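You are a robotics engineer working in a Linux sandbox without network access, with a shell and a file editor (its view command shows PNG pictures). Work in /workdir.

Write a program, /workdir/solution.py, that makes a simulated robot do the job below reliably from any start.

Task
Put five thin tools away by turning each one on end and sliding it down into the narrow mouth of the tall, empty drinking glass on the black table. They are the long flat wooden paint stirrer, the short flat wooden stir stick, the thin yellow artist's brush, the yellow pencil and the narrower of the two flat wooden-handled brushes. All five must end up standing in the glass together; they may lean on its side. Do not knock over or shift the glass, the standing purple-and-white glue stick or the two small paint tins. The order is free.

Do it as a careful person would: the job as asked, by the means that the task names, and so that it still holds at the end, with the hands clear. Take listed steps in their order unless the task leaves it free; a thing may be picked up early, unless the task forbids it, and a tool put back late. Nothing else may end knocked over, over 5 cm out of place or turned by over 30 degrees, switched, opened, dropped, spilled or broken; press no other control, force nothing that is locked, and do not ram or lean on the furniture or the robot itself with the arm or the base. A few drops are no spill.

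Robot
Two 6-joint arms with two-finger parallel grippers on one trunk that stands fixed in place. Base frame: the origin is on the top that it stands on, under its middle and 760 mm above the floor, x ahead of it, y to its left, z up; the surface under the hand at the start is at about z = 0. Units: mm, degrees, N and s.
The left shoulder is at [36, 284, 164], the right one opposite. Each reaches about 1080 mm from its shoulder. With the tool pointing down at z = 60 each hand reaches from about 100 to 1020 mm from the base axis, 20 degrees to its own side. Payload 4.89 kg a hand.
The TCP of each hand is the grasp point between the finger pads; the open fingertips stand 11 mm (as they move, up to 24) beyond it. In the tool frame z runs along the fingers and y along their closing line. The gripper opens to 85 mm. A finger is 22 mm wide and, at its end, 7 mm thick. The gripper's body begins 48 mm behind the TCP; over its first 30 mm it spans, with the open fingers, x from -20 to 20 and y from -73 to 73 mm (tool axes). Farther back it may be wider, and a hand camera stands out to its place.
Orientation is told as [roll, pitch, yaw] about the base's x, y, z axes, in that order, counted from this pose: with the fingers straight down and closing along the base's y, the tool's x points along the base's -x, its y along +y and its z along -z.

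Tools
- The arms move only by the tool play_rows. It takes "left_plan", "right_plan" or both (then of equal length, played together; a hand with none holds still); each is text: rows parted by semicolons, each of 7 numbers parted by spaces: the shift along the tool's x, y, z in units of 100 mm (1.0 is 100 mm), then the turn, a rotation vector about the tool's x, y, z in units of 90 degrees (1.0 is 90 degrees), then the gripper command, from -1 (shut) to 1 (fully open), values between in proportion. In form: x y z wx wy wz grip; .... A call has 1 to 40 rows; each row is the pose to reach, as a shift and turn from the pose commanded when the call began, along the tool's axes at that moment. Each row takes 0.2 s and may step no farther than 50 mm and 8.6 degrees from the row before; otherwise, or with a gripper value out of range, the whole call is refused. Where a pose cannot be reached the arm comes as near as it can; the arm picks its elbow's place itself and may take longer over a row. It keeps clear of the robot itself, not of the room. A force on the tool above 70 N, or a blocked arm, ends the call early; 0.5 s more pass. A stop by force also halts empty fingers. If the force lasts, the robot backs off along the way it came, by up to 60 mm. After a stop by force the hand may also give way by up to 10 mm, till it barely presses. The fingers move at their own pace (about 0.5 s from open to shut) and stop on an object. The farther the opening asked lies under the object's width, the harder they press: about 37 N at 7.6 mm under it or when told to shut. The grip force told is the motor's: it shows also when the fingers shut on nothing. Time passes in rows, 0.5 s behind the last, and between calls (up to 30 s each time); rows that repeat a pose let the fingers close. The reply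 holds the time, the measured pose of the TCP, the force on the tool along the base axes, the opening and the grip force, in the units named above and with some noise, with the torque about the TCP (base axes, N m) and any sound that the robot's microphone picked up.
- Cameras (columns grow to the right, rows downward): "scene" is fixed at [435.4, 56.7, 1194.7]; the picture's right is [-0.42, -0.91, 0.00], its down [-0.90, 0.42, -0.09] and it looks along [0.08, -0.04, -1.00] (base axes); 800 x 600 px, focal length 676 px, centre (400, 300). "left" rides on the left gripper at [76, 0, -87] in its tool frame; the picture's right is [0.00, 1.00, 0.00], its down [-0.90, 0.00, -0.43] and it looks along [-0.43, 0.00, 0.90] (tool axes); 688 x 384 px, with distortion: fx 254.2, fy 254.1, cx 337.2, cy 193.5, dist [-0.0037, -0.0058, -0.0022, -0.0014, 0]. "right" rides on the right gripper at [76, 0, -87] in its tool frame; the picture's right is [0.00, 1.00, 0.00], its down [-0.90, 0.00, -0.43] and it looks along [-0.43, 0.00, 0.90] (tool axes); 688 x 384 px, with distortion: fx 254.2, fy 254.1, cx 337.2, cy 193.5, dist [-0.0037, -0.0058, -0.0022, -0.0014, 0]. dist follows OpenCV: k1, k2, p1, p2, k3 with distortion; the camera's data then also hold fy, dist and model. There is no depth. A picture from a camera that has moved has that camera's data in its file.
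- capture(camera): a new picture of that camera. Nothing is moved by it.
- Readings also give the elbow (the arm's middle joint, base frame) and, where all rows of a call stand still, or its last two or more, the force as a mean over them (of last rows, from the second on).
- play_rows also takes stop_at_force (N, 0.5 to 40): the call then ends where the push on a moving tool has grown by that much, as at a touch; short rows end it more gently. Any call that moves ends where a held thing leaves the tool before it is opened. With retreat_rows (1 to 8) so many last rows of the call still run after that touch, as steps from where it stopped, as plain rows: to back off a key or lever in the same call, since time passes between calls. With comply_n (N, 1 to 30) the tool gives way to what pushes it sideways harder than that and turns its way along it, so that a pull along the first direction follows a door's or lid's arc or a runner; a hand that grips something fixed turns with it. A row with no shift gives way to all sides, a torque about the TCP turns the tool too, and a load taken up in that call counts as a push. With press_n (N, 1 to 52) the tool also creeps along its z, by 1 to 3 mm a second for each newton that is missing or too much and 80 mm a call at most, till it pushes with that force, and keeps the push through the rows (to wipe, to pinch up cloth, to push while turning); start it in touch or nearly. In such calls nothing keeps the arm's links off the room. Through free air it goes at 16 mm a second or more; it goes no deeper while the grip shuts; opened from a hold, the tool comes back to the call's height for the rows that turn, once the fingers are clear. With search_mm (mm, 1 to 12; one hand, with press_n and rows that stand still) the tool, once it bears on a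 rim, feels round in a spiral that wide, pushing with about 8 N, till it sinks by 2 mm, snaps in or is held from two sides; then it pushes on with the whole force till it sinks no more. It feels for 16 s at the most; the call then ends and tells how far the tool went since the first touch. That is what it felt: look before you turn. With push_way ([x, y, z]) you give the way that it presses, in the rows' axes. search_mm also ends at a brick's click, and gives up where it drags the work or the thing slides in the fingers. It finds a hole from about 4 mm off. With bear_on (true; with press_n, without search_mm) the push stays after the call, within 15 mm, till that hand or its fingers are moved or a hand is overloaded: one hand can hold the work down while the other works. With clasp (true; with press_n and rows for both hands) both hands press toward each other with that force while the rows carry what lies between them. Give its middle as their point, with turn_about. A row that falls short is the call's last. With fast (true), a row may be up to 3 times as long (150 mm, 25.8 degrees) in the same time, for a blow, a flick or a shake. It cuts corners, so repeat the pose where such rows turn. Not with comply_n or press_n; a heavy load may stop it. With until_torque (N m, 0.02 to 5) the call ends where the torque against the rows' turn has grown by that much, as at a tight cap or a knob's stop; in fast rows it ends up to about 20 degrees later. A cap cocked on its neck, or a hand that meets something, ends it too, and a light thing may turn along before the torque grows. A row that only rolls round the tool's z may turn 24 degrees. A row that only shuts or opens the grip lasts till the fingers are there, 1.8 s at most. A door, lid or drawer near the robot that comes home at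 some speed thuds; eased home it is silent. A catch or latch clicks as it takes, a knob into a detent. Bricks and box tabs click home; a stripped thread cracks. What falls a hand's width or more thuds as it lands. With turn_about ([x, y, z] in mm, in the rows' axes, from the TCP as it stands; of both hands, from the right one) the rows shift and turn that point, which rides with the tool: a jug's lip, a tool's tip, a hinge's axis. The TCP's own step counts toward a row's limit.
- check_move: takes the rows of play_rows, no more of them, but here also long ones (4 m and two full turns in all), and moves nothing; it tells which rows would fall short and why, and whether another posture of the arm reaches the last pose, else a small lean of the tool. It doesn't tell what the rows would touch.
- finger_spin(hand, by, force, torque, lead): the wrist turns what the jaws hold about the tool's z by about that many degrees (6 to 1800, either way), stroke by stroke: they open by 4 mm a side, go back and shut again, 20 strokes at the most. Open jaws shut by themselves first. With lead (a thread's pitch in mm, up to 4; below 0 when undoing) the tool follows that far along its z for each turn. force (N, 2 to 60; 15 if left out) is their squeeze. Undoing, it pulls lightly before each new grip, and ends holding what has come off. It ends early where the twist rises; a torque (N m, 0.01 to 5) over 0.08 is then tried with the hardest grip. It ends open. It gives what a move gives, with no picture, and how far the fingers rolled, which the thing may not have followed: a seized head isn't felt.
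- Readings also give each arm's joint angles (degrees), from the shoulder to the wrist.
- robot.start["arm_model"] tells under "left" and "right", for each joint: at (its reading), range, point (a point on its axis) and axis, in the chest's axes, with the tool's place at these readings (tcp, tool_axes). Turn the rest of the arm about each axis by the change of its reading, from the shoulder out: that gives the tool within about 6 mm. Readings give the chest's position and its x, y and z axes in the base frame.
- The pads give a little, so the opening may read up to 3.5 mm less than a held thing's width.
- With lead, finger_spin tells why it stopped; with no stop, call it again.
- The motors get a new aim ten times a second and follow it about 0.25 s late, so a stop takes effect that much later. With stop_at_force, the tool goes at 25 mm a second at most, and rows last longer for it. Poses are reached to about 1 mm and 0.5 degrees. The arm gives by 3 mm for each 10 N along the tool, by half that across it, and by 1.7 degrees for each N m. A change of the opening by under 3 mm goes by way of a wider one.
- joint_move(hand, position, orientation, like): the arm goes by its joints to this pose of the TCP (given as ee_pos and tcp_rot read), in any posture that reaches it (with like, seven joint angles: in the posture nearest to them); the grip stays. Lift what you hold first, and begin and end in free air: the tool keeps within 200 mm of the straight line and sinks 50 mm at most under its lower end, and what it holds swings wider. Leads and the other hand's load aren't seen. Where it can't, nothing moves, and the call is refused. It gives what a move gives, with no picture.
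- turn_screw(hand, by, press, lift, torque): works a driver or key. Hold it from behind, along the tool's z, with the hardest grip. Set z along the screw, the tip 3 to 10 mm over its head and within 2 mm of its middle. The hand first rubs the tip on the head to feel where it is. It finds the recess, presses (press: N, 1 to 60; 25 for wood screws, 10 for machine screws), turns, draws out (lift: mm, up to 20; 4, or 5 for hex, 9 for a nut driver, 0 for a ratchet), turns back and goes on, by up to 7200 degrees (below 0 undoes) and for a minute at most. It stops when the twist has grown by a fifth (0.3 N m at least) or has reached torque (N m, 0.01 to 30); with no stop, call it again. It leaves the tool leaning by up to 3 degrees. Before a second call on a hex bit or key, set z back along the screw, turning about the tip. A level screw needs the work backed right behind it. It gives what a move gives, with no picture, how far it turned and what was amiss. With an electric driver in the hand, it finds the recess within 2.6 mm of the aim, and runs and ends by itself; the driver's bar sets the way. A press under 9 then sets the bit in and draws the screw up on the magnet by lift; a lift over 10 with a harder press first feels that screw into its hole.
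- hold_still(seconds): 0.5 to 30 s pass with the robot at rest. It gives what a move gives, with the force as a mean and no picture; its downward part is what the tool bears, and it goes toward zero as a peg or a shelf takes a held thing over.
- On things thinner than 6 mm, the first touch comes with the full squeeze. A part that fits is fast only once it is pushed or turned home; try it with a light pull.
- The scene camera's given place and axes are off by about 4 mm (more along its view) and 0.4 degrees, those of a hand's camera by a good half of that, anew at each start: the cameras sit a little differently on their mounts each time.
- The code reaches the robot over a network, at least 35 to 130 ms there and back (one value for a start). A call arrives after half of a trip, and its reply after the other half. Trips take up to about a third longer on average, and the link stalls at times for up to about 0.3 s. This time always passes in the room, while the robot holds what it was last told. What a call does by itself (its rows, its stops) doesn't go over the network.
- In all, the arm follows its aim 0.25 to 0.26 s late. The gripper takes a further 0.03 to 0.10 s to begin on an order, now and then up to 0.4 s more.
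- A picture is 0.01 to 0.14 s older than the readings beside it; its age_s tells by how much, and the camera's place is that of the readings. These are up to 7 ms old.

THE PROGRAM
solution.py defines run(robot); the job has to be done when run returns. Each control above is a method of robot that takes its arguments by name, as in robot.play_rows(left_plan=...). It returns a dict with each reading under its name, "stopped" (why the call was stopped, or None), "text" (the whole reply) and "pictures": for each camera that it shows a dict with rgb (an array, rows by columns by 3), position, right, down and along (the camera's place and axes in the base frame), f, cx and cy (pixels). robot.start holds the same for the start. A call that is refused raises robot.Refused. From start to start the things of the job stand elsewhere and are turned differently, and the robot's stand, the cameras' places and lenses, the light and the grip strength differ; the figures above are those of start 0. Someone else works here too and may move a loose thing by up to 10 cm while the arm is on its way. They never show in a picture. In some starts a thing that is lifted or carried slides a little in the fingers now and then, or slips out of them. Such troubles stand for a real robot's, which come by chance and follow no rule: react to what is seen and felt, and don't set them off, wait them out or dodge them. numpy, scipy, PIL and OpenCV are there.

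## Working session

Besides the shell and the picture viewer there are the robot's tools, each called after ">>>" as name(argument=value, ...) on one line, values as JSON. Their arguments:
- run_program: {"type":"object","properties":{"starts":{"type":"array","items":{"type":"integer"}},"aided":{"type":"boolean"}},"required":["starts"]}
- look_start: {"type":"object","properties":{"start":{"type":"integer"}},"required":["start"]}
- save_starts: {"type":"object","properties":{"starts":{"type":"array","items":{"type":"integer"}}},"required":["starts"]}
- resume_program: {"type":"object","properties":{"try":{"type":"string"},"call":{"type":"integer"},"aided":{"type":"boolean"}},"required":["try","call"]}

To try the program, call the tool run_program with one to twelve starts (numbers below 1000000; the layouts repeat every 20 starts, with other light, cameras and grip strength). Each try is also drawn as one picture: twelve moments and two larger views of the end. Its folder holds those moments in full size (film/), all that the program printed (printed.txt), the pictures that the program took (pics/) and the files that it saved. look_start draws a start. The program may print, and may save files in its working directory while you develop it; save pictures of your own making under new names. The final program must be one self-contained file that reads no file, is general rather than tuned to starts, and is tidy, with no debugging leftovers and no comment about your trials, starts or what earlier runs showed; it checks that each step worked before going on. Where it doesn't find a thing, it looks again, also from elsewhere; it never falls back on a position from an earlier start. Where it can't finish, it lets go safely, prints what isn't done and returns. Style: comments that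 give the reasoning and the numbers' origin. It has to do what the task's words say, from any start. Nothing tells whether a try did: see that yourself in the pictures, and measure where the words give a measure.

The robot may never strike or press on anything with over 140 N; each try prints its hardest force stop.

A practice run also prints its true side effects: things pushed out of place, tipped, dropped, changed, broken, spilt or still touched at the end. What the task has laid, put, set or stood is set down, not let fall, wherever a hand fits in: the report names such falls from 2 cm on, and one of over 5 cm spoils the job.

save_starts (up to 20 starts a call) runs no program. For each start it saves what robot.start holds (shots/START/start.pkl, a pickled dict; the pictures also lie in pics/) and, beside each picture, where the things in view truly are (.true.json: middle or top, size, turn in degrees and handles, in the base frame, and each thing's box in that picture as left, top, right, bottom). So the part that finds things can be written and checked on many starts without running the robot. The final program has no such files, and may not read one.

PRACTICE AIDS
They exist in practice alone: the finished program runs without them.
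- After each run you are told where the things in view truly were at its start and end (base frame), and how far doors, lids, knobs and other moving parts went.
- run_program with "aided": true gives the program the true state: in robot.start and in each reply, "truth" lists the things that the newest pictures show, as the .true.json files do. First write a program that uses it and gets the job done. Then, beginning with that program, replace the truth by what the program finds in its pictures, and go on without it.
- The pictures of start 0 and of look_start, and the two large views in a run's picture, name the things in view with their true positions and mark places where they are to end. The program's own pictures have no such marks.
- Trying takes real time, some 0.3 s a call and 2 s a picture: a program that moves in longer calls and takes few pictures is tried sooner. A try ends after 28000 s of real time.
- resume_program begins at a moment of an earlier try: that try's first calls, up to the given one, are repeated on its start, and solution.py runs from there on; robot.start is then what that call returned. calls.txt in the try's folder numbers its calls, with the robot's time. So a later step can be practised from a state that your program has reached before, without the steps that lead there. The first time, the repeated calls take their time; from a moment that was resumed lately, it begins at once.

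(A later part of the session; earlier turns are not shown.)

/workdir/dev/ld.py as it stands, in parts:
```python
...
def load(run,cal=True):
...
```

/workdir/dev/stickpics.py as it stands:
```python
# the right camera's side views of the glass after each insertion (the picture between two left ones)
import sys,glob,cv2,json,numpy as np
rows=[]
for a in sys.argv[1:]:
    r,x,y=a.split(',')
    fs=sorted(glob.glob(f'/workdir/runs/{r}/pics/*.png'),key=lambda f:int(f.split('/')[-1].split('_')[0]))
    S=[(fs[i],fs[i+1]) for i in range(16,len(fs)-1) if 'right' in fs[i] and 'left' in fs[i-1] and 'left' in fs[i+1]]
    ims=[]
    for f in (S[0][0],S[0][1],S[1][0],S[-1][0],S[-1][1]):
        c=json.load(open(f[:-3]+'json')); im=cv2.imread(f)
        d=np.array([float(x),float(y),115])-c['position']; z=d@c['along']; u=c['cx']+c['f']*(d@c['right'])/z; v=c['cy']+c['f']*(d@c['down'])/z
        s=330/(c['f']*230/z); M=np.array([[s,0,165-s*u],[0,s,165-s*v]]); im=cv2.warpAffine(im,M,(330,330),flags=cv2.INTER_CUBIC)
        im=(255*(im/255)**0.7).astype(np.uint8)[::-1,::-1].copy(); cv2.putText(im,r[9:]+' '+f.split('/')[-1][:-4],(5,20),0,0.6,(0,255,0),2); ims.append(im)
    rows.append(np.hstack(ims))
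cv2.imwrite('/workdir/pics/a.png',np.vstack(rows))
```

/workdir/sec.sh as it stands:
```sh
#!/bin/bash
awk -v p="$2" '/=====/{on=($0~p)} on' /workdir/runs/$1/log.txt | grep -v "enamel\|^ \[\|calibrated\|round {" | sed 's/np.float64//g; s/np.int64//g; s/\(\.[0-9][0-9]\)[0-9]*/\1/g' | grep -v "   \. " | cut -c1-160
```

View /workdir/pics/a.png

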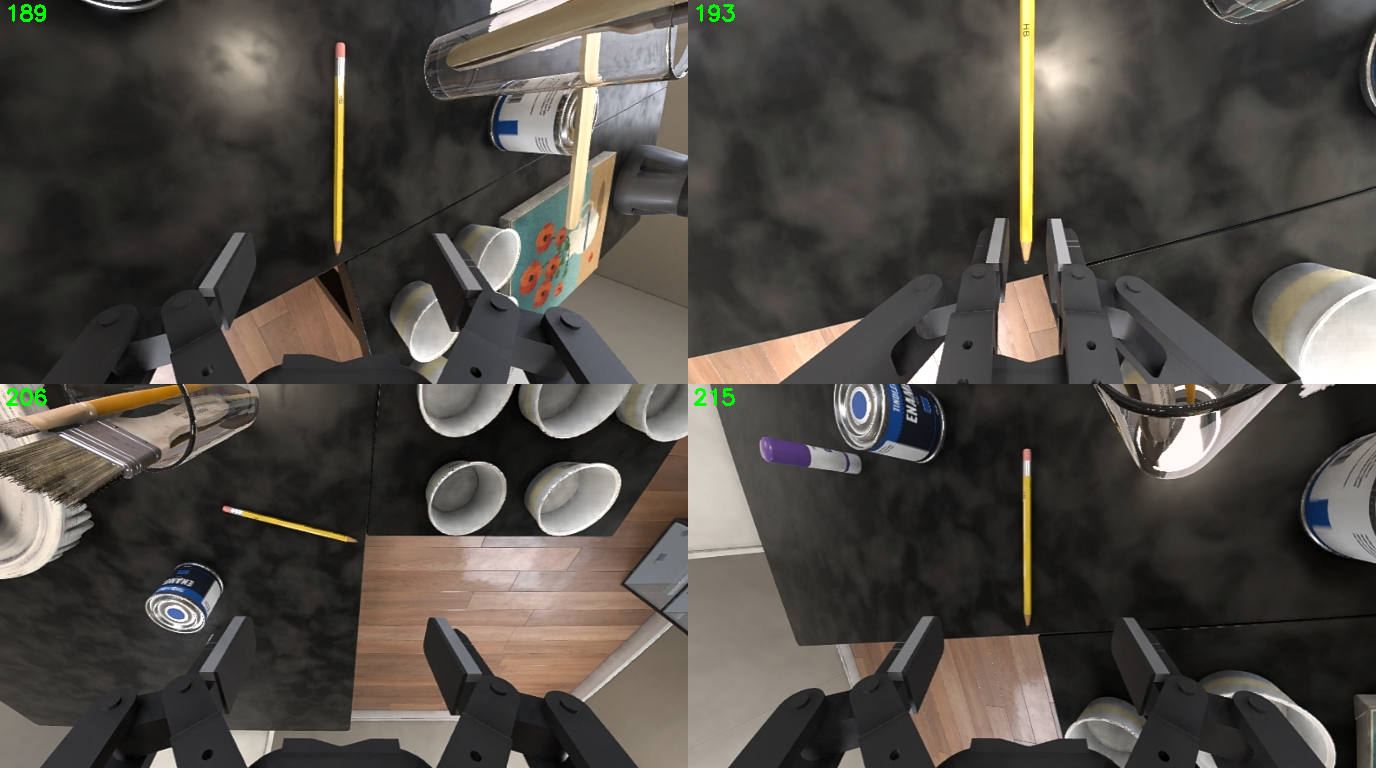

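>>> run_program(starts=[318,319,320,322,325,326,329,330])

```text
start 318: the program ran to its end; ended at 582 s after 233 calls; force stops 0; side effects: none; picture: runs/022_start318/film.png
truly, at the start (base frame, mm): wooden paint paddle middle [500.0, 180.0, 74.0], turned -90.0 degrees; tall glass middle [605.0, 178.0, 75.0], turned 61.0 degrees; round display stand middle [604.0, -216.0, 34.0], turned -90.0 degrees; yellow artist brush middle [375.0, -214.0, 42.0], turned 0.0 degrees; pencil middle [688.0, 55.0, 4.0], turned -154.0 degrees; narrow chip brush middle [382.0, -238.0, 46.0], turned -6.0 degrees; wooden stir stick middle [830.0, 0.0, 73.0], turned -90.0 degrees; glue stick middle [924.0, 66.0, 49.0], turned -111.0 degrees; gold glitter paint flip lid middle [565.0, -107.0, 159.0], turned to -0.0 degrees (shut 0.0, open 150.0); silver glitter paint flip lid middle [589.0, -138.0, 159.0], turned to -0.0 degrees (shut 0.0, open 150.0); pearl paint flip lid middle [585.0, -318.0, 159.0], turned to -0.0 degrees (shut 0.0, open 150.0); black bottle cap middle [565.0, -107.0, 148.0], turned -93.0 degrees; small enamel tin middle [500.0, 180.0, 36.0], turned -90.0 degrees; gold paint flip lid middle [611.0, -272.0, 159.0], turned to -0.0 degrees (shut 0.0, open 150.0); black bottle cap middle [589.0, -138.0, 148.0], turned -76.0 degrees; brown jar lid middle [661.0, -190.0, 185.0], turned -89.0 degrees
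truly, at the end (base frame, mm): wooden paint paddle middle [586.0, 189.0, 139.0], turned 153.0 degrees; tall glass middle [605.0, 178.0, 75.0], turned 61.0 degrees; round display stand middle [604.0, -216.0, 34.0], turned -90.0 degrees; yellow artist brush middle [603.0, 160.0, 103.0], turned -52.0 degrees; pencil middle [621.0, 190.0, 99.0], turned 168.0 degrees; narrow chip brush middle [619.0, 171.0, 111.0], turned -28.0 degrees; wooden stir stick middle [623.0, 167.0, 89.0], turned 145.0 degrees; glue stick middle [924.0, 66.0, 49.0], turned -111.0 degrees; pearl paint flip lid middle [585.0, -318.0, 159.0], turned to -0.0 degrees (shut 0.0, open 150.0); black bottle cap middle [585.0, -318.0, 148.0], turned -86.0 degrees; old picture on canvas middle [365.0, 435.0, 9.0], turned -90.0 degrees; wide chip brush middle [383.0, -283.0, 42.0], turned -10.0 degrees; white rag middle [418.0, -401.0, 10.0]; silver paint flip lid middle [630.0, -335.0, 159.0], turned to -0.0 degrees (shut 0.0, open 150.0); black bottle cap middle [630.0, -335.0, 148.0], turned -70.0 degrees; gold paint flip lid middle [611.0, -272.0, 159.0], turned to -0.0 degrees (shut 0.0, open 150.0)
truly, parts that move: gold glitter paint flip lid turns from 0 (shut) to 150 (open) degrees: -0 at the start, -0 to -0 on the way, -0 at the end; silver glitter paint flip lid turns from 0 (shut) to 150 (open) degrees: -0 at the start, -0 to -0 on the way, -0 at the end; pearl paint flip lid turns from 0 (shut) to 150 (open) degrees: -0 at the start, -0 to -0 on the way, -0 at the end; gold paint flip lid turns from 0 (shut) to 150 (open) degrees: -0 at the start, -0 to -0 on the way, -0 at the end; silver paint flip lid turns from 0 (shut) to 150 (open) degrees: -0 at the start, -0 to -0 on the way, -0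 at the end
all five tools stand in the glass

start 319: the program ran to its end; ended at 643 s after 256 calls; force stops 0; side effects: none; picture: runs/022_start319/film.png
truly, at the start (base frame, mm): wooden paint paddle middle [500.0, 230.0, 74.0], turned -90.0 degrees; tall glass middle [602.0, 80.0, 75.0], turned 143.0 degrees; round display stand middle [604.0, -166.0, 34.0], turned -90.0 degrees; yellow artist brush middle [375.0, -164.0, 42.0], turned 0.0 degrees; pencil middle [909.0, 123.0, 4.0], turned 107.0 degrees; narrow chip brush middle [382.0, -188.0, 46.0], turned -6.0 degrees; wooden stir stick middle [830.0, 50.0, 73.0], turned -90.0 degrees; glue stick middle [916.0, -16.0, 49.0], turned 35.0 degrees; pearl paint flip lid middle [585.0, -268.0, 159.0], turned to -0.0 degrees (shut 0.0, open 150.0); gold paint flip lid middle [611.0, -222.0, 159.0], turned to -0.0 degrees (shut 0.0, open 150.0); brown jar lid middle [661.0, -140.0, 185.0], turned -89.0 degrees; black bottle cap middle [586.0, -268.0, 148.0], turned -86.0 degrees; black bottle cap middle [611.0, -222.0, 148.0], turned -98.0 degrees; silver glitter paint flip lid middle [589.0, -88.0, 159.0], turned to -0.0 degrees (shut 0.0, open 150.0); silver paint flip lid middle [630.0, -285.0, 159.0], turned to -0.0 degrees (shut 0.0, open 150.0); black bottle cap middle [589.0, -88.0, 148.0], turned -76.0 degrees
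truly, at the end (base frame, mm): wooden paint paddle middle [583.0, 92.0, 139.0], turned -20.0 degrees; tall glass middle [602.0, 80.0, 75.0], turned 143.0 degrees; round display stand middle [604.0, -166.0, 34.0], turned -90.0 degrees; yellow artist brush middle [599.0, 61.0, 103.0], turned -62.0 degrees; pencil middle [618.0, 92.0, 100.0], turned -18.0 degrees; narrow chip brush middle [616.0, 72.0, 111.0], turned -32.0 degrees; glue stick middle [916.0, -16.0, 49.0], turned 35.0 degrees; old picture on canvas middle [365.0, 485.0, 9.0], turned -90.0 degrees; pearl paint flip lid middle [585.0, -268.0, 159.0], turned to -0.0 degrees (shut 0.0, open 150.0); black bottle cap middle [586.0, -268.0, 148.0], turned -86.0 degrees; white rag middle [418.0, -351.0, 10.0]; rinsing jar middle [500.0, -630.0, 58.0], turned -90.0 degrees; wide chip brush middle [383.0, -233.0, 42.0], turned -10.0 degrees; silver paint flip lid middle [630.0, -285.0, 159.0], turned to -0.0 degrees (shut 0.0, open 150.0); black bottle cap middle [630.0, -285.0, 148.0], turned -70.0 degrees; pearl paint bottle middle [586.0, -268.0, 107.0], turned -86.0 degrees
truly, parts that move: pearl paint flip lid turns from 0 (shut) to 150 (open) degrees: -0 at the start, -0 to -0 on the way, -0 at the end; gold paint flip lid turns from 0 (shut) to 150 (open) degrees: -0 at the start, -0 to -0 on the way, -0 at the end; silver glitter paint flip lid turns from 0 (shut) to 150 (open) degrees: -0 at the start, -0 to -0 on the way, -0 at the end; silver paint flip lid turns from 0 (shut) to 150 (open) degrees: -0 at the start, -0 to -0 on the way, -0 at the end; gold glitter paint flip lid turns from 0 (shut) to 150 (open) degrees: -0 at the start, -0 to -0 on the way, -0 at the end
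all five tools stand in the glass

start 320: the program ran to its end; ended at 606 s after 243 calls; force stops 0; side effects: none; picture: runs/022_start320/film.png
truly, at the start (base frame, mm): wooden paint paddle middle [500.0, 230.0, 74.0], turned -90.0 degrees; tall glass middle [580.0, 120.0, 75.0], turned -90.0 degrees; round display stand middle [604.0, -166.0, 34.0], turned -90.0 degrees; yellow artist brush middle [375.0, -164.0, 42.0], turned 0.0 degrees; pencil middle [683.0, 106.0, 4.0], turned 48.0 degrees; narrow chip brush middle [382.0, -188.0, 46.0], turned -6.0 degrees; wooden stir stick middle [830.0, 50.0, 73.0], turned -90.0 degrees; glue stick middle [1026.0, 227.0, 49.0], turned -99.0 degrees; brown jar lid middle [661.0, -140.0, 185.0], turned -89.0 degrees; silver glitter paint flip lid middle [589.0, -88.0, 159.0], turned to -0.0 degrees (shut 0.0, open 150.0); gold paint flip lid middle [611.0, -222.0, 159.0], turned to -0.0 degrees (shut 0.0, open 150.0); gold glitter paint flip lid middle [565.0, -57.0, 159.0], turned to -0.0 degrees (shut 0.0, open 150.0); black bottle cap middle [589.0, -88.0, 148.0], turned -76.0 degrees; black bottle cap middle [611.0, -222.0, 148.0], turned -98.0 degrees; black bottle cap middle [565.0, -57.0, 148.0], turned -93.0 degrees; pearl paint flip lid middle [585.0, -268.0, 159.0], turned to -0.0 degrees (shut 0.0, open 150.0)
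truly, at the end (base frame, mm): wooden paint paddle middle [561.0, 132.0, 139.0], turned -32.0 degrees; tall glass middle [580.0, 120.0, 75.0], turned -90.0 degrees; round display stand middle [604.0, -166.0, 34.0], turned -90.0 degrees; yellow artist brush middle [578.0, 101.0, 103.0], turned -52.0 degrees; pencil middle [596.0, 133.0, 100.0], turned -24.0 degrees; narrow chip brush middle [593.0, 112.0, 111.0], turned -29.0 degrees; glue stick middle [1026.0, 227.0, 49.0], turned -99.0 degrees; old picture on canvas middle [365.0, 485.0, 9.0], turned -90.0 degrees; pearl paint flip lid middle [585.0, -268.0, 159.0], turned to -0.0 degrees (shut 0.0, open 150.0); black bottle cap middle [586.0, -268.0, 148.0], turned -86.0 degrees; white rag middle [418.0, -351.0, 10.0]; rinsing jar middle [500.0, -630.0, 58.0], turned -90.0 degrees; silver paint flip lid middle [630.0, -285.0, 159.0], turned to -0.0 degrees (shut 0.0, open 150.0); wide chip brush middle [384.0, -233.0, 43.0], turned -10.0 degrees; black bottle cap middle [630.0, -285.0, 148.0], turned -70.0 degrees; pearl paint bottle middle [586.0, -268.0, 107.0], turned -86.0 degrees
truly, parts that move: silver glitter paint flip lid turns from 0 (shut) to 150 (open) degrees: -0 at the start, -0 to -0 on the way, -0 at the end; gold paint flip lid turns from 0 (shut) to 150 (open) degrees: -0 at the start, -0 to -0 on the way, -0 at the end; gold glitter paint flip lid turns from 0 (shut) to 150 (open) degrees: -0 at the start, -0 to -0 on the way, -0 at the end; pearl paint flip lid turns from 0 (shut) to 150 (open) degrees: -0 at the start, -0 to -0 on the way, -0 at the end; silver paint flip lid turns from 0 (shut) to 150 (open) degrees: -0 at the start, -0 to -0 on the way, -0 at the end
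all five tools stand in the glass

start 322: the program ran to its end; ended at 645 s after 262 calls; force stops 0; side effects: none; picture: runs/022_start322/film.png
truly, at the start (base frame, mm): wooden paint paddle middle [450.0, 230.0, 74.0], turned -90.0 degrees; tall glass middle [530.0, 120.0, 75.0], turned -90.0 degrees; round display stand middle [554.0, -166.0, 34.0], turned -90.0 degrees; yellow artist brush middle [325.0, -164.0, 42.0], turned 0.0 degrees; pencil middle [875.0, 117.0, 4.0], turned 173.0 degrees; narrow chip brush middle [332.0, -188.0, 46.0], turned -6.0 degrees; wooden stir stick middle [780.0, 50.0, 73.0], turned -90.0 degrees; glue stick middle [911.0, 203.0, 49.0], turned -4.0 degrees; pearl paint flip lid middle [535.0, -268.0, 159.0], turned to -0.0 degrees (shut 0.0, open 150.0); gold paint flip lid middle [561.0, -222.0, 159.0], turned to -0.0 degrees (shut 0.0, open 150.0); brown jar lid middle [611.0, -140.0, 185.0], turned -89.0 degrees; black bottle cap middle [536.0, -268.0, 148.0], turned -86.0 degrees; black bottle cap middle [561.0, -222.0, 148.0], turned -98.0 degrees; silver paint flip lid middle [580.0, -285.0, 159.0], turned to -0.0 degrees (shut 0.0, open 150.0); black bottle cap middle [580.0, -285.0, 148.0], turned -70.0 degrees; silver glitter paint flip lid middle [539.0, -88.0, 159.0], turned to -0.0 degrees (shut 0.0, open 150.0)
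truly, at the end (base frame, mm): wooden paint paddle middle [511.0, 131.0, 139.0], turned -39.0 degrees; tall glass middle [530.0, 120.0, 75.0], turned -90.0 degrees; round display stand middle [554.0, -166.0, 34.0], turned -90.0 degrees; yellow artist brush middle [528.0, 102.0, 103.0], turned -54.0 degrees; pencil middle [545.0, 131.0, 99.0], turned 170.0 degrees; narrow chip brush middle [543.0, 112.0, 111.0], turned -30.0 degrees; wooden stir stick middle [549.0, 108.0, 89.0], turned 149.0 degrees; glue stick middle [911.0, 203.0, 49.0], turned -4.0 degrees; pearl paint flip lid middle [535.0, -268.0, 159.0], turned to -0.0 degrees (shut 0.0, open 150.0); black bottle cap middle [536.0, -268.0, 148.0], turned -86.0 degrees; old picture on canvas middle [315.0, 485.0, 9.0], turned -90.0 degrees; silver paint flip lid middle [580.0, -285.0, 159.0], turned to -0.0 degrees (shut 0.0, open 150.0); rinsing jar middle [450.0, -630.0, 58.0], turned -90.0 degrees; white rag middle [368.0, -351.0, 10.0]; pearl paint bottle middle [536.0, -268.0, 107.0], turned -86.0 degrees; gold paint flip lid middle [561.0, -222.0, 159.0], turned to -0.0 degrees (shut 0.0, open 150.0)
truly, parts that move: pearl paint flip lid turns from 0 (shut) to 150 (open) degrees: -0 at the start, -0 to -0 on the way, -0 at the end; gold paint flip lid turns from 0 (shut) to 150 (open) degrees: -0 at the start, -0 to -0 on the way, -0 at the end; silver paint flip lid turns from 0 (shut) to 150 (open) degrees: -0 at the start, -0 to -0 on the way, -0 at the end; silver glitter paint flip lid turns from 0 (shut) to 150 (open) degrees: -0 at the start, -0 to -0 on the way, -0 at the end; gold glitter paint flip lid turns from 0 (shut) to 150 (open) degrees: -0 at the start, -0 to -0 on the way, -0 at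 the end
all five tools stand in the glass

start 325: the program ran to its end; ended at 625 s after 252 calls; force stops 0; side effects: none; picture: runs/022_start325/film.png
truly, at the start (base frame, mm): wooden paint paddle middle [450.0, 280.0, 74.0], turned -90.0 degrees; tall glass middle [563.0, 265.0, 75.0], turned 159.0 degrees; round display stand middle [554.0, -116.0, 34.0], turned -90.0 degrees; yellow artist brush middle [325.0, -114.0, 42.0], turned 0.0 degrees; pencil middle [783.0, 171.0, 4.0], turned 10.0 degrees; narrow chip brush middle [332.0, -138.0, 46.0], turned -6.0 degrees; wooden stir stick middle [780.0, 100.0, 73.0], turned -90.0 degrees; glue stick middle [931.0, 179.0, 49.0], turned 122.0 degrees; brown jar lid middle [611.0, -90.0, 185.0], turned -89.0 degrees; silver glitter paint flip lid middle [539.0, -38.0, 159.0], turned to -0.0 degrees (shut 0.0, open 150.0); gold glitter paint flip lid middle [515.0, -7.0, 159.0], turned to -0.0 degrees (shut 0.0, open 150.0); gold paint flip lid middle [561.0, -172.0, 159.0], turned to -0.0 degrees (shut 0.0, open 150.0); black bottle cap middle [539.0, -38.0, 148.0], turned -76.0 degrees; pearl paint flip lid middle [535.0, -218.0, 159.0], turned to -0.0 degrees (shut 0.0, open 150.0); black bottle cap middle [515.0, -7.0, 148.0], turned -93.0 degrees; black bottle cap middle [561.0, -172.0, 148.0], turned -98.0 degrees
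truly, at the end (base frame, mm): wooden paint paddle middle [544.0, 276.0, 139.0], turned -27.0 degrees; tall glass middle [563.0, 265.0, 75.0], turned 159.0 degrees; round display stand middle [554.0, -116.0, 34.0], turned -90.0 degrees; yellow artist brush middle [556.0, 246.0, 103.0], turned -70.0 degrees; pencil middle [579.0, 279.0, 100.0], turned -23.0 degrees; narrow chip brush middle [577.0, 258.0, 111.0], turned -30.0 degrees; glue stick middle [931.0, 179.0, 49.0], turned 122.0 degrees; rinsing jar middle [450.0, -580.0, 58.0], turned -90.0 degrees; old picture on canvas middle [315.0, 535.0, 9.0], turned -90.0 degrees; pearl paint flip lid middle [535.0, -218.0, 159.0], turned to -0.0 degrees (shut 0.0, open 150.0); black bottle cap middle [536.0, -218.0, 148.0], turned -86.0 degrees; silver paint flip lid middle [580.0, -235.0, 159.0], turned to -0.0 degrees (shut 0.0, open 150.0); black bottle cap middle [580.0, -235.0, 148.0], turned -70.0 degrees; white rag middle [368.0, -301.0, 10.0]; small white canvas middle [250.0, -625.0, 9.0], turned -90.0 degrees; small enamel tin middle [450.0, 280.0, 36.0], turned -90.0 degrees
truly, parts that move: silver glitter paint flip lid turns from 0 (shut) to 150 (open) degrees: -0 at the start, -0 to -0 on the way, -0 at the end; gold glitter paint flip lid turns from 0 (shut) to 150 (open) degrees: -0 at the start, -0 to -0 on the way, -0 at the end; gold paint flip lid turns from 0 (shut) to 150 (open) degrees: -0 at the start, -0 to -0 on the way, -0 at the end; pearl paint flip lid turns from 0 (shut) to 150 (open) degrees: -0 at the start, -0 to -0 on the way, -0 at the end; silver paint flip lid turns from 0 (shut) to 150 (open) degrees: -0 at the start, -0 to -0 on the way, -0 at the end
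artist's brush: the left arm has no clear way
all five tools stand in the glass

start 326: the program ran to its end; ended at 661 s after 291 calls; force stops 0; side effects: none; picture: runs/022_start326/film.png
truly, at the start (base frame, mm): wooden paint paddle middle [500.0, 180.0, 74.0], turned -90.0 degrees; tall glass middle [580.0, 70.0, 75.0], turned -90.0 degrees; round display stand middle [604.0, -216.0, 34.0], turned -90.0 degrees; yellow artist brush middle [375.0, -214.0, 42.0], turned 0.0 degrees; pencil middle [748.0, 216.0, 4.0], turned 151.0 degrees; narrow chip brush middle [382.0, -238.0, 46.0], turned -6.0 degrees; wooden stir stick middle [830.0, 0.0, 73.0], turned -90.0 degrees; glue stick middle [925.0, 68.0, 49.0], turned -164.0 degrees; gold glitter paint flip lid middle [565.0, -107.0, 159.0], turned to -0.0 degrees (shut 0.0, open 150.0); silver glitter paint flip lid middle [589.0, -138.0, 159.0], turned to -0.0 degrees (shut 0.0, open 150.0); black bottle cap middle [565.0, -107.0, 148.0], turned -93.0 degrees; black bottle cap middle [589.0, -138.0, 148.0], turned -76.0 degrees; brown jar lid middle [661.0, -190.0, 185.0], turned -89.0 degrees; small enamel tin middle [500.0, 180.0, 36.0], turned -90.0 degrees; gold paint flip lid middle [611.0, -272.0, 159.0], turned to -0.0 degrees (shut 0.0, open 150.0); pearl paint flip lid middle [585.0, -318.0, 159.0], turned to -0.0 degrees (shut 0.0, open 150.0)
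truly, at the end (base frame, mm): wooden paint paddle middle [561.0, 81.0, 139.0], turned -34.0 degrees; tall glass middle [580.0, 70.0, 75.0], turned -90.0 degrees; round display stand middle [604.0, -216.0, 34.0], turned -90.0 degrees; yellow artist brush middle [578.0, 51.0, 103.0], turned -55.0 degrees; pencil middle [592.0, 87.0, 100.0], turned -147.0 degrees; narrow chip brush middle [593.0, 62.0, 111.0], turned -30.0 degrees; wooden stir stick middle [600.0, 61.0, 89.0], turned 145.0 degrees; glue stick middle [925.0, 68.0, 49.0], turned -164.0 degrees; pearl paint flip lid middle [585.0, -318.0, 159.0], turned to -0.0 degrees (shut 0.0, open 150.0); black bottle cap middle [585.0, -318.0, 148.0], turned -86.0 degrees; old picture on canvas middle [365.0, 435.0, 9.0], turned -90.0 degrees; wide chip brush middle [384.0, -283.0, 42.0], turned -10.0 degrees; white rag middle [418.0, -401.0, 10.0]; silver paint flip lid middle [630.0, -335.0, 159.0], turned to -0.0 degrees (shut 0.0, open 150.0); black bottle cap middle [630.0, -335.0, 148.0], turned -70.0 degrees; gold paint flip lid middle [611.0, -272.0, 159.0], turned to -0.0 degrees (shut 0.0, open 150.0)
truly, parts that move: gold glitter paint flip lid turns from 0 (shut) to 150 (open) degrees: -0 at the start, -0 to -0 on the way, -0 at the end; silver glitter paint flip lid turns from 0 (shut) to 150 (open) degrees: -0 at the start, -0 to -0 on the way, -0 at the end; gold paint flip lid turns from 0 (shut) to 150 (open) degrees: -0 at the start, -0 to -0 on the way, -0 at the end; pearl paint flip lid turns from 0 (shut) to 150 (open) degrees: -0 at the start, -0 to -0 on the way, -0 at the end; silver paint flip lid turns from 0 (shut) to 150 (open) degrees: -0 at the start, -0 to -0 on the way, -0 at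 the end
pencil: it slipped out of the fingers
recovering: the left arm was stopped on its way
pencil: it slipped out of the fingers
recovering: the left arm was stopped on its way
all five tools stand in the glass

start 329: the program ran to its end; ended at 609 s after 246 calls; force stops 0; side effects: none; picture: runs/022_start329/film.png
truly, at the start (base frame, mm): wooden paint paddle middle [500.0, 230.0, 74.0], turned -90.0 degrees; tall glass middle [614.0, 234.0, 75.0], turned -53.0 degrees; round display stand middle [604.0, -166.0, 34.0], turned -90.0 degrees; yellow artist brush middle [375.0, -164.0, 42.0], turned 0.0 degrees; pencil middle [753.0, 190.0, 4.0], turned -133.0 degrees; narrow chip brush middle [382.0, -188.0, 46.0], turned -6.0 degrees; wooden stir stick middle [830.0, 50.0, 73.0], turned -90.0 degrees; glue stick middle [974.0, 188.0, 49.0], turned 21.0 degrees; gold glitter paint flip lid middle [565.0, -57.0, 159.0], turned to -0.0 degrees (shut 0.0, open 150.0); silver glitter paint flip lid middle [589.0, -88.0, 159.0], turned to -0.0 degrees (shut 0.0, open 150.0); black bottle cap middle [565.0, -57.0, 148.0], turned -93.0 degrees; black bottle cap middle [589.0, -88.0, 148.0], turned -76.0 degrees; brown jar lid middle [661.0, -140.0, 185.0], turned -89.0 degrees; gold paint flip lid middle [611.0, -222.0, 159.0], turned to -0.0 degrees (shut 0.0, open 150.0); pearl paint flip lid middle [585.0, -268.0, 159.0], turned to -0.0 degrees (shut 0.0, open 150.0); black bottle cap middle [611.0, -222.0, 148.0], turned -98.0 degrees
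truly, at the end (base frame, mm): wooden paint paddle middle [594.0, 245.0, 139.0], turned -32.0 degrees; tall glass middle [614.0, 234.0, 75.0], turned -53.0 degrees; round display stand middle [604.0, -166.0, 34.0], turned -90.0 degrees; yellow artist brush middle [609.0, 216.0, 103.0], turned -72.0 degrees; pencil middle [626.0, 251.0, 100.0], turned -157.0 degrees; narrow chip brush middle [627.0, 227.0, 111.0], turned -29.0 degrees; glue stick middle [974.0, 188.0, 49.0], turned 21.0 degrees; old picture on canvas middle [365.0, 485.0, 9.0], turned -90.0 degrees; pearl paint flip lid middle [585.0, -268.0, 159.0], turned to -0.0 degrees (shut 0.0, open 150.0); black bottle cap middle [586.0, -268.0, 148.0], turned -86.0 degrees; white rag middle [418.0, -351.0, 10.0]; rinsing jar middle [500.0, -630.0, 58.0], turned -90.0 degrees; wide chip brush middle [384.0, -233.0, 42.0], turned -10.0 degrees; silver paint flip lid middle [630.0, -285.0, 159.0], turned to -0.0 degrees (shut 0.0, open 150.0); black bottle cap middle [630.0, -285.0, 148.0], turned -70.0 degrees; pearl paint bottle middle [586.0, -268.0, 107.0], turned -86.0 degrees
truly, parts that move: gold glitter paint flip lid turns from 0 (shut) to 150 (open) degrees: -0 at the start, -0 to -0 on the way, -0 at the end; silver glitter paint flip lid turns from 0 (shut) to 150 (open) degrees: -0 at the start, -0 to -0 on the way, -0 at the end; gold paint flip lid turns from 0 (shut) to 150 (open) degrees: -0 at the start, -0 to -0 on the way, -0 at the end; pearl paint flip lid turns from 0 (shut) to 150 (open) degrees: -0 at the start, -0 to -0 on the way, -0 at the end; silver paint flip lid turns from 0 (shut) to 150 (open) degrees: -0 at the start, -0 to -0 on the way, -0 at the end
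all five tools stand in the glass

start 330: the program ran to its end; ended at 639 s after 241 calls; force stops 0; side effects: none; picture: runs/022_start330/film.png
truly, at the start (base frame, mm): wooden paint paddle middle [500.0, 230.0, 74.0], turned -90.0 degrees; tall glass middle [591.0, 214.0, 75.0], turned 76.0 degrees; round display stand middle [604.0, -166.0, 34.0], turned -90.0 degrees; yellow artist brush middle [375.0, -164.0, 42.0], turned 0.0 degrees; pencil middle [931.0, 103.0, 4.0], turned -81.0 degrees; narrow chip brush middle [382.0, -188.0, 46.0], turned -6.0 degrees; wooden stir stick middle [830.0, 50.0, 73.0], turned -90.0 degrees; glue stick middle [1040.0, 225.0, 49.0], turned -146.0 degrees; gold glitter paint flip lid middle [565.0, -57.0, 159.0], turned to -0.0 degrees (shut 0.0, open 150.0); silver glitter paint flip lid middle [589.0, -88.0, 159.0], turned to -0.0 degrees (shut 0.0, open 150.0); black bottle cap middle [565.0, -57.0, 148.0], turned -93.0 degrees; black bottle cap middle [589.0, -88.0, 148.0], turned -76.0 degrees; brown jar lid middle [661.0, -140.0, 185.0], turned -89.0 degrees; gold paint flip lid middle [611.0, -222.0, 159.0], turned to -0.0 degrees (shut 0.0, open 150.0); pearl paint flip lid middle [585.0, -268.0, 159.0], turned to -0.0 degrees (shut 0.0, open 150.0); black bottle cap middle [611.0, -222.0, 148.0], turned -98.0 degrees
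truly, at the end (base frame, mm): wooden paint paddle middle [571.0, 225.0, 139.0], turned -32.0 degrees; tall glass middle [591.0, 214.0, 75.0], turned 76.0 degrees; round display stand middle [604.0, -166.0, 34.0], turned -90.0 degrees; yellow artist brush middle [583.0, 195.0, 103.0], turned -75.0 degrees; pencil middle [607.0, 225.0, 99.0], turned 169.0 degrees; narrow chip brush middle [604.0, 207.0, 111.0], turned -33.0 degrees; wooden stir stick middle [610.0, 203.0, 89.0], turned 149.0 degrees; glue stick middle [1040.0, 225.0, 49.0], turned -146.0 degrees; old picture on canvas middle [365.0, 485.0, 9.0], turned -90.0 degrees; pearl paint flip lid middle [585.0, -268.0, 159.0], turned to -0.0 degrees (shut 0.0, open 150.0); black bottle cap middle [586.0, -268.0, 148.0], turned -86.0 degrees; white rag middle [418.0, -351.0, 10.0]; rinsing jar middle [500.0, -630.0, 58.0], turned -90.0 degrees; silver paint flip lid middle [630.0, -285.0, 159.0], turned to -0.0 degrees (shut 0.0, open 150.0); wide chip brush middle [384.0, -233.0, 42.0], turned -10.0 degrees; black bottle cap middle [630.0, -285.0, 148.0], turned -70.0 degrees
truly, parts that move: gold glitter paint flip lid turns from 0 (shut) to 150 (open) degrees: -0 at the start, -0 to -0 on the way, -0 at the end; silver glitter paint flip lid turns from 0 (shut) to 150 (open) degrees: -0 at the start, -0 to -0 on the way, -0 at the end; gold paint flip lid turns from 0 (shut) to 150 (open) degrees: -0 at the start, -0 to -0 on the way, -0 at the end; pearl paint flip lid turns from 0 (shut) to 150 (open) degrees: -0 at the start, -0 to -0 on the way, -0 at the end; silver paint flip lid turns from 0 (shut) to 150 (open) degrees: -0 at the start, -0 to -0 on the way, -0 at the end
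all five tools stand in the glass
```

```bash
cd /workdir && python3 dev/stickpics.py 022_start319,602,80 022_start320,580,120 022_start325,563,265 022_start329,614,234 && python3 - <<'E'
import cv2
im=cv2.imread('/workdir/pics/a.png'); cv2.imwrite('/workdir/pics/a.png',cv2.resize(im,None,fx=0.75,fy=0.75,interpolation=cv2.INTER_AREA))
E
python3 - <<'E'
for r,a,b in (('022_start326',158,250),('016_start205',160,235)):
    L=[l.split() for l in open(f'/workdir/runs/{r}/calls.txt')]
    t=0;out=[]
    for l in L:
        n=int(l[0]);tt=float(l[1])
        if a<=n<=b: out.append(f"{n}:{'C' if l[3]=='capture' else round(tt-t,1)}")
        t=tt
    print(r,' '.join(out))
E
ls runs/022_start326/pics | grep png | tr '\n' ' '; cat runs/016_start205/printed.txt
```

```text
022_start326 158:1.0 159:8.4 160:3.1 161:1.4 162:1.2 163:4.0 164:C 165:1.7 166:C 167:3.5 168:C 169:8.4 170:3.1 171:C 172:3.9 173:C 174:1.8 175:2.5 176:1.0 177:C 178:1.2 179:1.0 180:1.0 181:0.9 182:1.0 183:3.4 184:1.8 185:1.0 186:1.2 187:0.9 188:1.4 189:3.6 190:C 191:3.7 192:C 193:4.1 194:C 195:5.1 196:C 197:6.6 198:C 199:3.9 200:C 201:2.0 202:2.5 203:0.9 204:C 205:1.3 206:0.9 207:1.0 208:3.7 209:1.5 210:1.0 211:1.2 212:0.9 213:1.4 214:3.7 215:C 216:3.7 217:C 218:4.3 219:C 220:5.1 221:C 222:6.9 223:C 224:3.9 225:C 226:2.2 227:2.5 228:1.0 229:C 230:1.3 231:1.0 232:0.9 233:1.0 234:3.3 235:1.4 236:1.0 237:1.3 238:6.3 239:6.6 240:C 241:5.7 242:C 243:C 244:1.2 245:8.4 246:2.2 247:1.4 248:1.1 249:4.0 250:C
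016_start205 160:3.3 161:C 162:10.9 163:3.5 164:C 165:3.3 166:C 167:3.2 168:2.3 169:0.9 170:C 171:1.2 172:1.0 173:1.0 174:3.6 175:1.4 176:1.0 177:1.2 178:2.6 179:2.1 180:2.6 181:1.0 182:1.4 183:1.2 184:3.2 185:C 186:4.0 187:C 188:1.9 189:2.5 190:0.9 191:C 192:1.2 193:1.0 194:1.0 195:1.0 196:3.6 197:1.4 198:0.9 199:1.3 200:4.3 201:3.9 202:C 203:3.1 204:C 205:3.8 206:C 207:5.2 208:C 209:7.2 210:C 211:3.9 212:C 213:1.9 214:2.5 215:1.0 216:C 217:1.2 218:1.0 219:1.0 220:3.6 221:1.4 222:1.0 223:1.2 224:5.9 225:8.8 226:0.7 227:C 228:5.6 229:C 230:C 231:1.2 232:1.0 233:8.4 234:2.5 235:1.4
000_left.png 000_right.png 000_scene.png 004_right.png 007_right.png 009_right.png 012_right.png 015_right.png 019_left.png 022_left.png 025_left.png 027_left.png 030_left.png 033_left.png 035_left.png 038_left.png 041_left.png 043_left.png 046_left.png 049_left.png 051_left.png 056_left.png 071_right.png 074_right.png 075_left.png 086_left.png 089_right.png 091_left.png 095_left.png 097_left.png 102_left.png 121_left.png 124_left.png 128_left.png 141_right.png 143_right.png 144_left.png 156_left.png 158_right.png 160_left.png 164_left.png 166_left.png 171_left.png 183_right.png 185_right.png 186_left.png 196_left.png 198_right.png 200_left.png 204_left.png 206_left.png 210_left.png 224_left.png 226_left.png 228_left.png 231_left.png 233_left.png 235_left.png 239_left.png 251_left.png 253_left.png 255_left.png 257_left.png 260_left.png 262_left.png 266_left.png 278_right.png 280_right.png 281_left.png 289_left.png 291_right.png 293_left.png 296_left.png 298_left.png 303_left.png 315_right.png 318_right.png 319_left.png 326_left.png 328_right.png 330_left.png pencil: it slipped out of the fingers
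all five tools stand in the glass
```

View /workdir/pics/a.png

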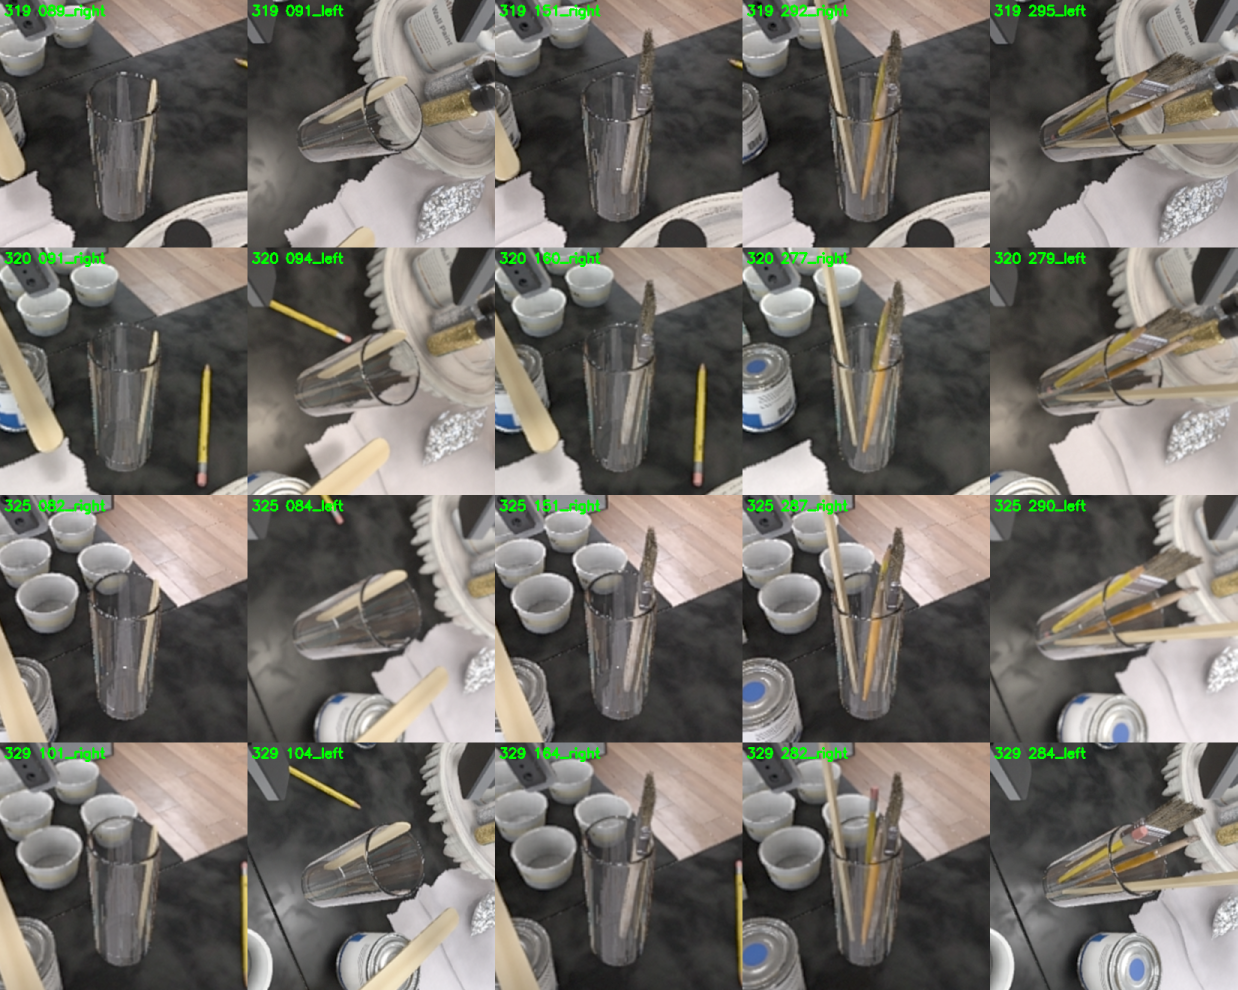

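```bash
cd /workdir && python3 - <<'E'
import cv2,numpy as np,json
d='runs/022_start326/pics/'
N=('206_left','210_left','235_left','239_left','262_left','266_left')
ims=[cv2.imread(d+n+'.png')[:,140:540] for n in N]
ims=[im.copy() for im in ims]
for im,n in zip(ims,N): cv2.putText(im,n,(5,20),0,0.7,(0,255,0),2)
cv2.imwrite('pics/a.png',np.vstack([np.hstack(ims[0::2]),np.hstack(ims[1::2])]))
for n in N:
    c=json.load(open(d+n+'.json')); print(n,np.round(c['position'],1),np.round(c['along'],2),np.round(c['right'],2))
E
cat dev/slips.py | head -40; grep -l "" runs/*/log.txt | wc -l; ./sec.sh 018_start111 pencil 2>/dev/null | head -30 | cut -c1-220
```

```text
206_left [679.1 143.1 192.7] [ 0.42  0.27 -0.86] [0.43 0.78 0.46]
210_left [765.9 206.5 150. ] [ 0.18 -0.1  -0.98] [ 0.48  0.88 -0.  ]
235_left [689.9 139.6 193.7] [ 0.42  0.27 -0.87] [0.43 0.78 0.45]
239_left [776.3 204.3 149.5] [ 0.18 -0.1  -0.98] [0.48 0.88 0.  ]
262_left [693.2 133.6 194. ] [ 0.42  0.28 -0.86] [0.43 0.78 0.46]
266_left [779.4 195.5 150.3] [ 0.17 -0.09 -0.98] [0.48 0.88 0.  ]
import glob,re
# natural losses: 'slipped' setbacks with no INJECT just before; with the grasp that held it
tot={}
for f in sorted(glob.glob('/workdir/runs/0[01]*/log.txt')):
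    name=None; g=None; inj=False; d=None
    for l in open(f):
        if '=====' in l: name=l.split('===== ')[1].strip()
        if ' grasp ' in l and 'cover' in l:
            m=re.search(r'\) ([\d.]+) roll (-?\d+) cover ([\d.]+)',l)
            g=(l.split()[2],)+(m.groups() if m else ()); inj=False
        if 'way out' in l and g and len(g)>1:
            k=(name,g[0],'shallow' if float(g[1])<4.5 else 'deep'); tot.setdefault(k,[0,0])[0]+=1
        if 'INJECT' in l: inj=True
        if 'SETBACK it slipped' in l and not inj:
            print(f.split('/')[-2],l.split()[0],name,g)
            if g and len(g)>1: tot.setdefault((name,g[0],'shallow' if float(g[1])<4.5 else 'deep'),[0,0])[1]+=1
for k in sorted(tot): print(k,tot[k])
58
 726.2 ===== pencil
 742.1 close pencil 0.62 roll 0 mid [664.6 229.7   6.5] yaw -1.1 tilt 2.1  || true [666.0, 230.0, 4.0] -1.0 0
 742.1 grasp True True (False, 76, (158), 3.5, 6, False) 3.4 roll 0 cover 14.5 drop 2.3 ((111.24), (22.46))
 747.6 last look 0.57 0.54 [ 2.44 -1.11  0.    2.47  1.2  -0.  ]
 747.6 final lie mid [664.7 229.7   3.9] yaw -0.8 tilt 0.0  || true [666.0, 230.0, 4.0] -1.0 0
 752.3 down [ 1.24 -0.02 -0.25] [-1.   0.3 -0.1]
 754.1       TRUE pencil [666.0, 228.0, 4.0] 1.0 10 [-1.0, 8.0]
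 754.1 shut 6.9 7.8 [-0.7 -0.4  0.9]
 755.0       TRUE pencil [665.0, 229.0, 27.0] 0.0 11 [23.0, 32.0]
 755.0 way out [0. 0. 0.]
 756.2       TRUE pencil [667.0, 228.0, 54.0] 0.0 11 [49.0, 58.0]
 756.2 way in 0.0 ab [[-4.   14.  ]
 761.3       TRUE pencil [602.0, 141.0, 319.0] 31.0 87 [233.0, 405.0]
 761.3 INJECT pencil hover 0.90
 763.0       TRUE pencil [594.0, 162.0, 5.0] -163.0 162 [-1.0, 11.0]
 764.8 SETBACK it slipped out of the fingers
 781.8 spot pencil 0.53 False mid [594.  162.9   8.9] yaw -163.6 tilt 1.0  || true [594.0, 162.0, 5.0] -163.0 162
 781.8 ===== pencil
 795.0 close pencil 0.5 roll 0 mid [595.6 163.4   6.6] yaw -163.9 tilt 1.6  || true [594.0, 162.0, 5.0] -163.0 162
 795.0 grasp True False (False, 62, (164.0), 3.5, 6, False) 3.4 roll 0 cover 8.2 drop 0.0 ((55.47), (16.41))
 800.9 last look 0.46 0.39 [ 0.02 -3.99 -0.   -1.26  0.23  0.  ]
 800.9 final lie mid [594.4 161.5   3.9] yaw 17.4 tilt 0.0  || true [594.0, 162.0, 5.0] -163.0 162
 805.6 down [ 0.06 -0.3  -0.35] [-0.1  0.4  0.7]
 806.9 shut 7.7 7.63 [-0.1  0.3  0.4]
 807.9       TRUE pencil [593.0, 162.0, 28.0] -163.0 163 [23.0, 33.0]
 807.9 way out [0. 0. 0.]
 809.1       TRUE pencil [594.0, 163.0, 53.0] -163.0 163 [48.0, 58.0]
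 809.1 way in 0.0 ab [[-4.   14.  ]
 816.5       TRUE pencil [602.0, 142.0, 319.0] -164.0 93 [233.0, 405.0]
 823.6 glass check 0.39 [2.5  0.25] [(230.0)]
```

View /workdir/pics/a.png

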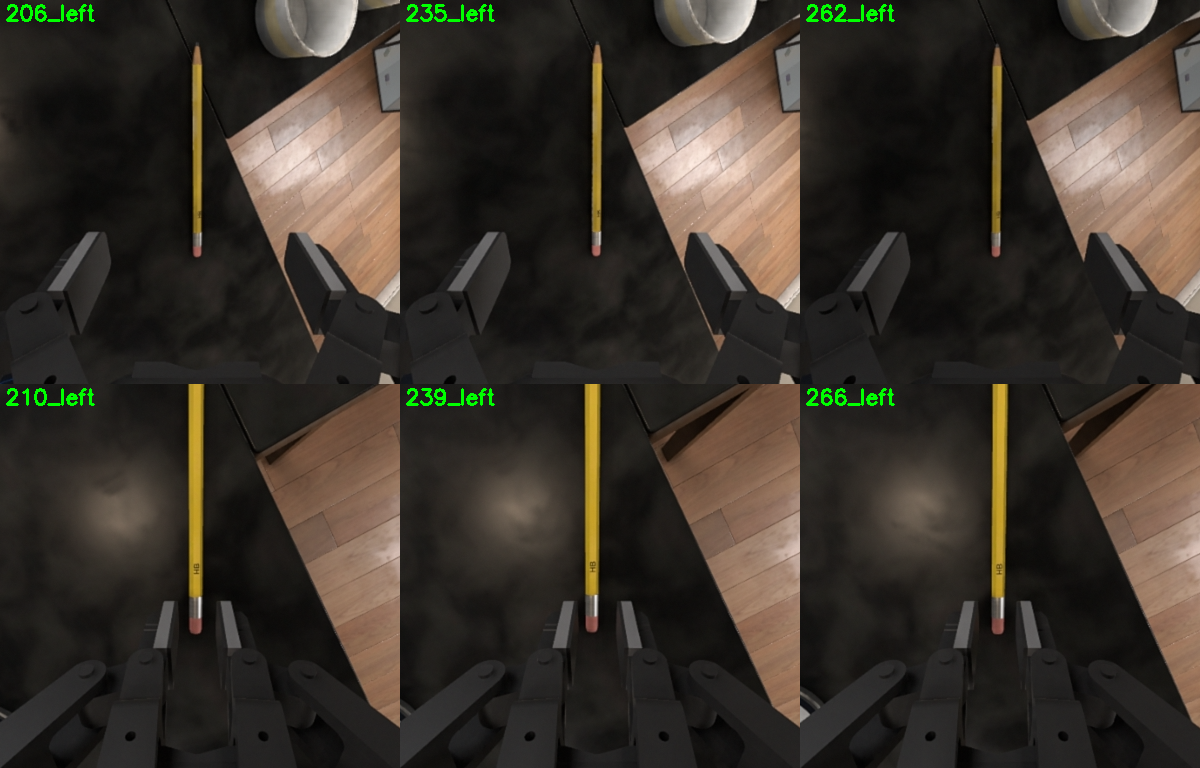

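```bash
cd /workdir && python3 dev/slips.py | cut -c1-150; cat dev/slides.py | head -30; python3 dev/slides.py 2>&1 | tail -30 | cut -c1-200
```

```text
012_start13 406.4 pencil ('True', '3.4', '0', '14.5')
014_start1 460.0 stir stick ('False', '0.5', '0', '4.5')
014_start19 191.3 stir stick ('True', '0.5', '0', '3.6')
015_start108 745.8 pencil ('True', '3.4', '0', '14.5')
015_start119 265.9 stir stick ('False', '0.5', '0', '3.0')
018_start107 356.0 narrow brush ('False', '3.5', '0', '22.7')
018_start112 950.5 paint stirrer ('True', '1.5', '0', '10.5')
018_start112 1106.0 paint stirrer ('True', '1.5', '0', '10.5')
("artist's brush", 'False', 'deep') [3, 0]
("artist's brush", 'False', 'shallow') [1, 0]
("artist's brush", 'True', 'deep') [7, 0]
("artist's brush", 'True', 'shallow') [29, 0]
('narrow brush', 'False', 'deep') [1, 0]
('narrow brush', 'False', 'shallow') [36, 1]
('narrow brush', 'True', 'shallow') [39, 0]
('paint stirrer', 'False', 'deep') [2, 0]
('paint stirrer', 'False', 'shallow') [1, 0]
('paint stirrer', 'True', 'deep') [24, 0]
('paint stirrer', 'True', 'shallow') [11, 2]
('pencil', 'False', 'shallow') [4, 0]
('pencil', 'True', 'shallow') [34, 2]
('stir stick', 'False', 'deep') [2, 0]
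('stir stick', 'False', 'shallow') [20, 2]
('stir stick', 'True', 'deep') [36, 0]
('stir stick', 'True', 'shallow') [0, 1]
import glob,re,numpy as np
for f in sorted(glob.glob('/workdir/runs/01[0-9]*/log.txt')):
    name=None; out=[]
    for l in open(f):
        if '=====' in l: name=l.split('===== ')[1].strip()
        if ' in hand ' in l:
            m=re.search(r'\] \[([^\]]*)\] mid',l)
            if m:
                v=np.array(m.group(1).split(),float)
                if abs(v[0])>3.5 or abs(v[2]-v[5])>14: out.append(f"{name[:6]}:{v[0]:.0f},{v[2]:.0f},{v[5]:.0f}")
        if 'INJECT' in l: inj=True
        if ' grasp ' in l: inj=False
        if 'SETBACK it slipped' in l and not inj: out.append('LOST '+name[:6])
    print(f.split('/')[-2],out)
012_start14 ['artist:-6,6,-2']
012_start15 []
012_start7 []
013_start0 []
013_start14 []
013_start18 []
013_start19 []
013_start2 []
013_start7 []
014_start1 ['LOST stir s']
014_start18 []
014_start19 ['LOST stir s']
014_start2 ['narrow:-7,-4,7']
014_start7 []
015_start101 []
015_start103 []
015_start104 []
015_start108 ['LOST pencil', 'paint :-0,-18,-3']
015_start116 []
015_start119 ['LOST stir s']
017_start111 []
017_start112 []
017_start113 []
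017_start115 []
017_start117 []
017_start118 []
018_start107 ['LOST narrow', 'paint :-1,-23,1']
018_start111 []
018_start112 ['LOST paint ', 'LOST paint ']
018_start114 []
```

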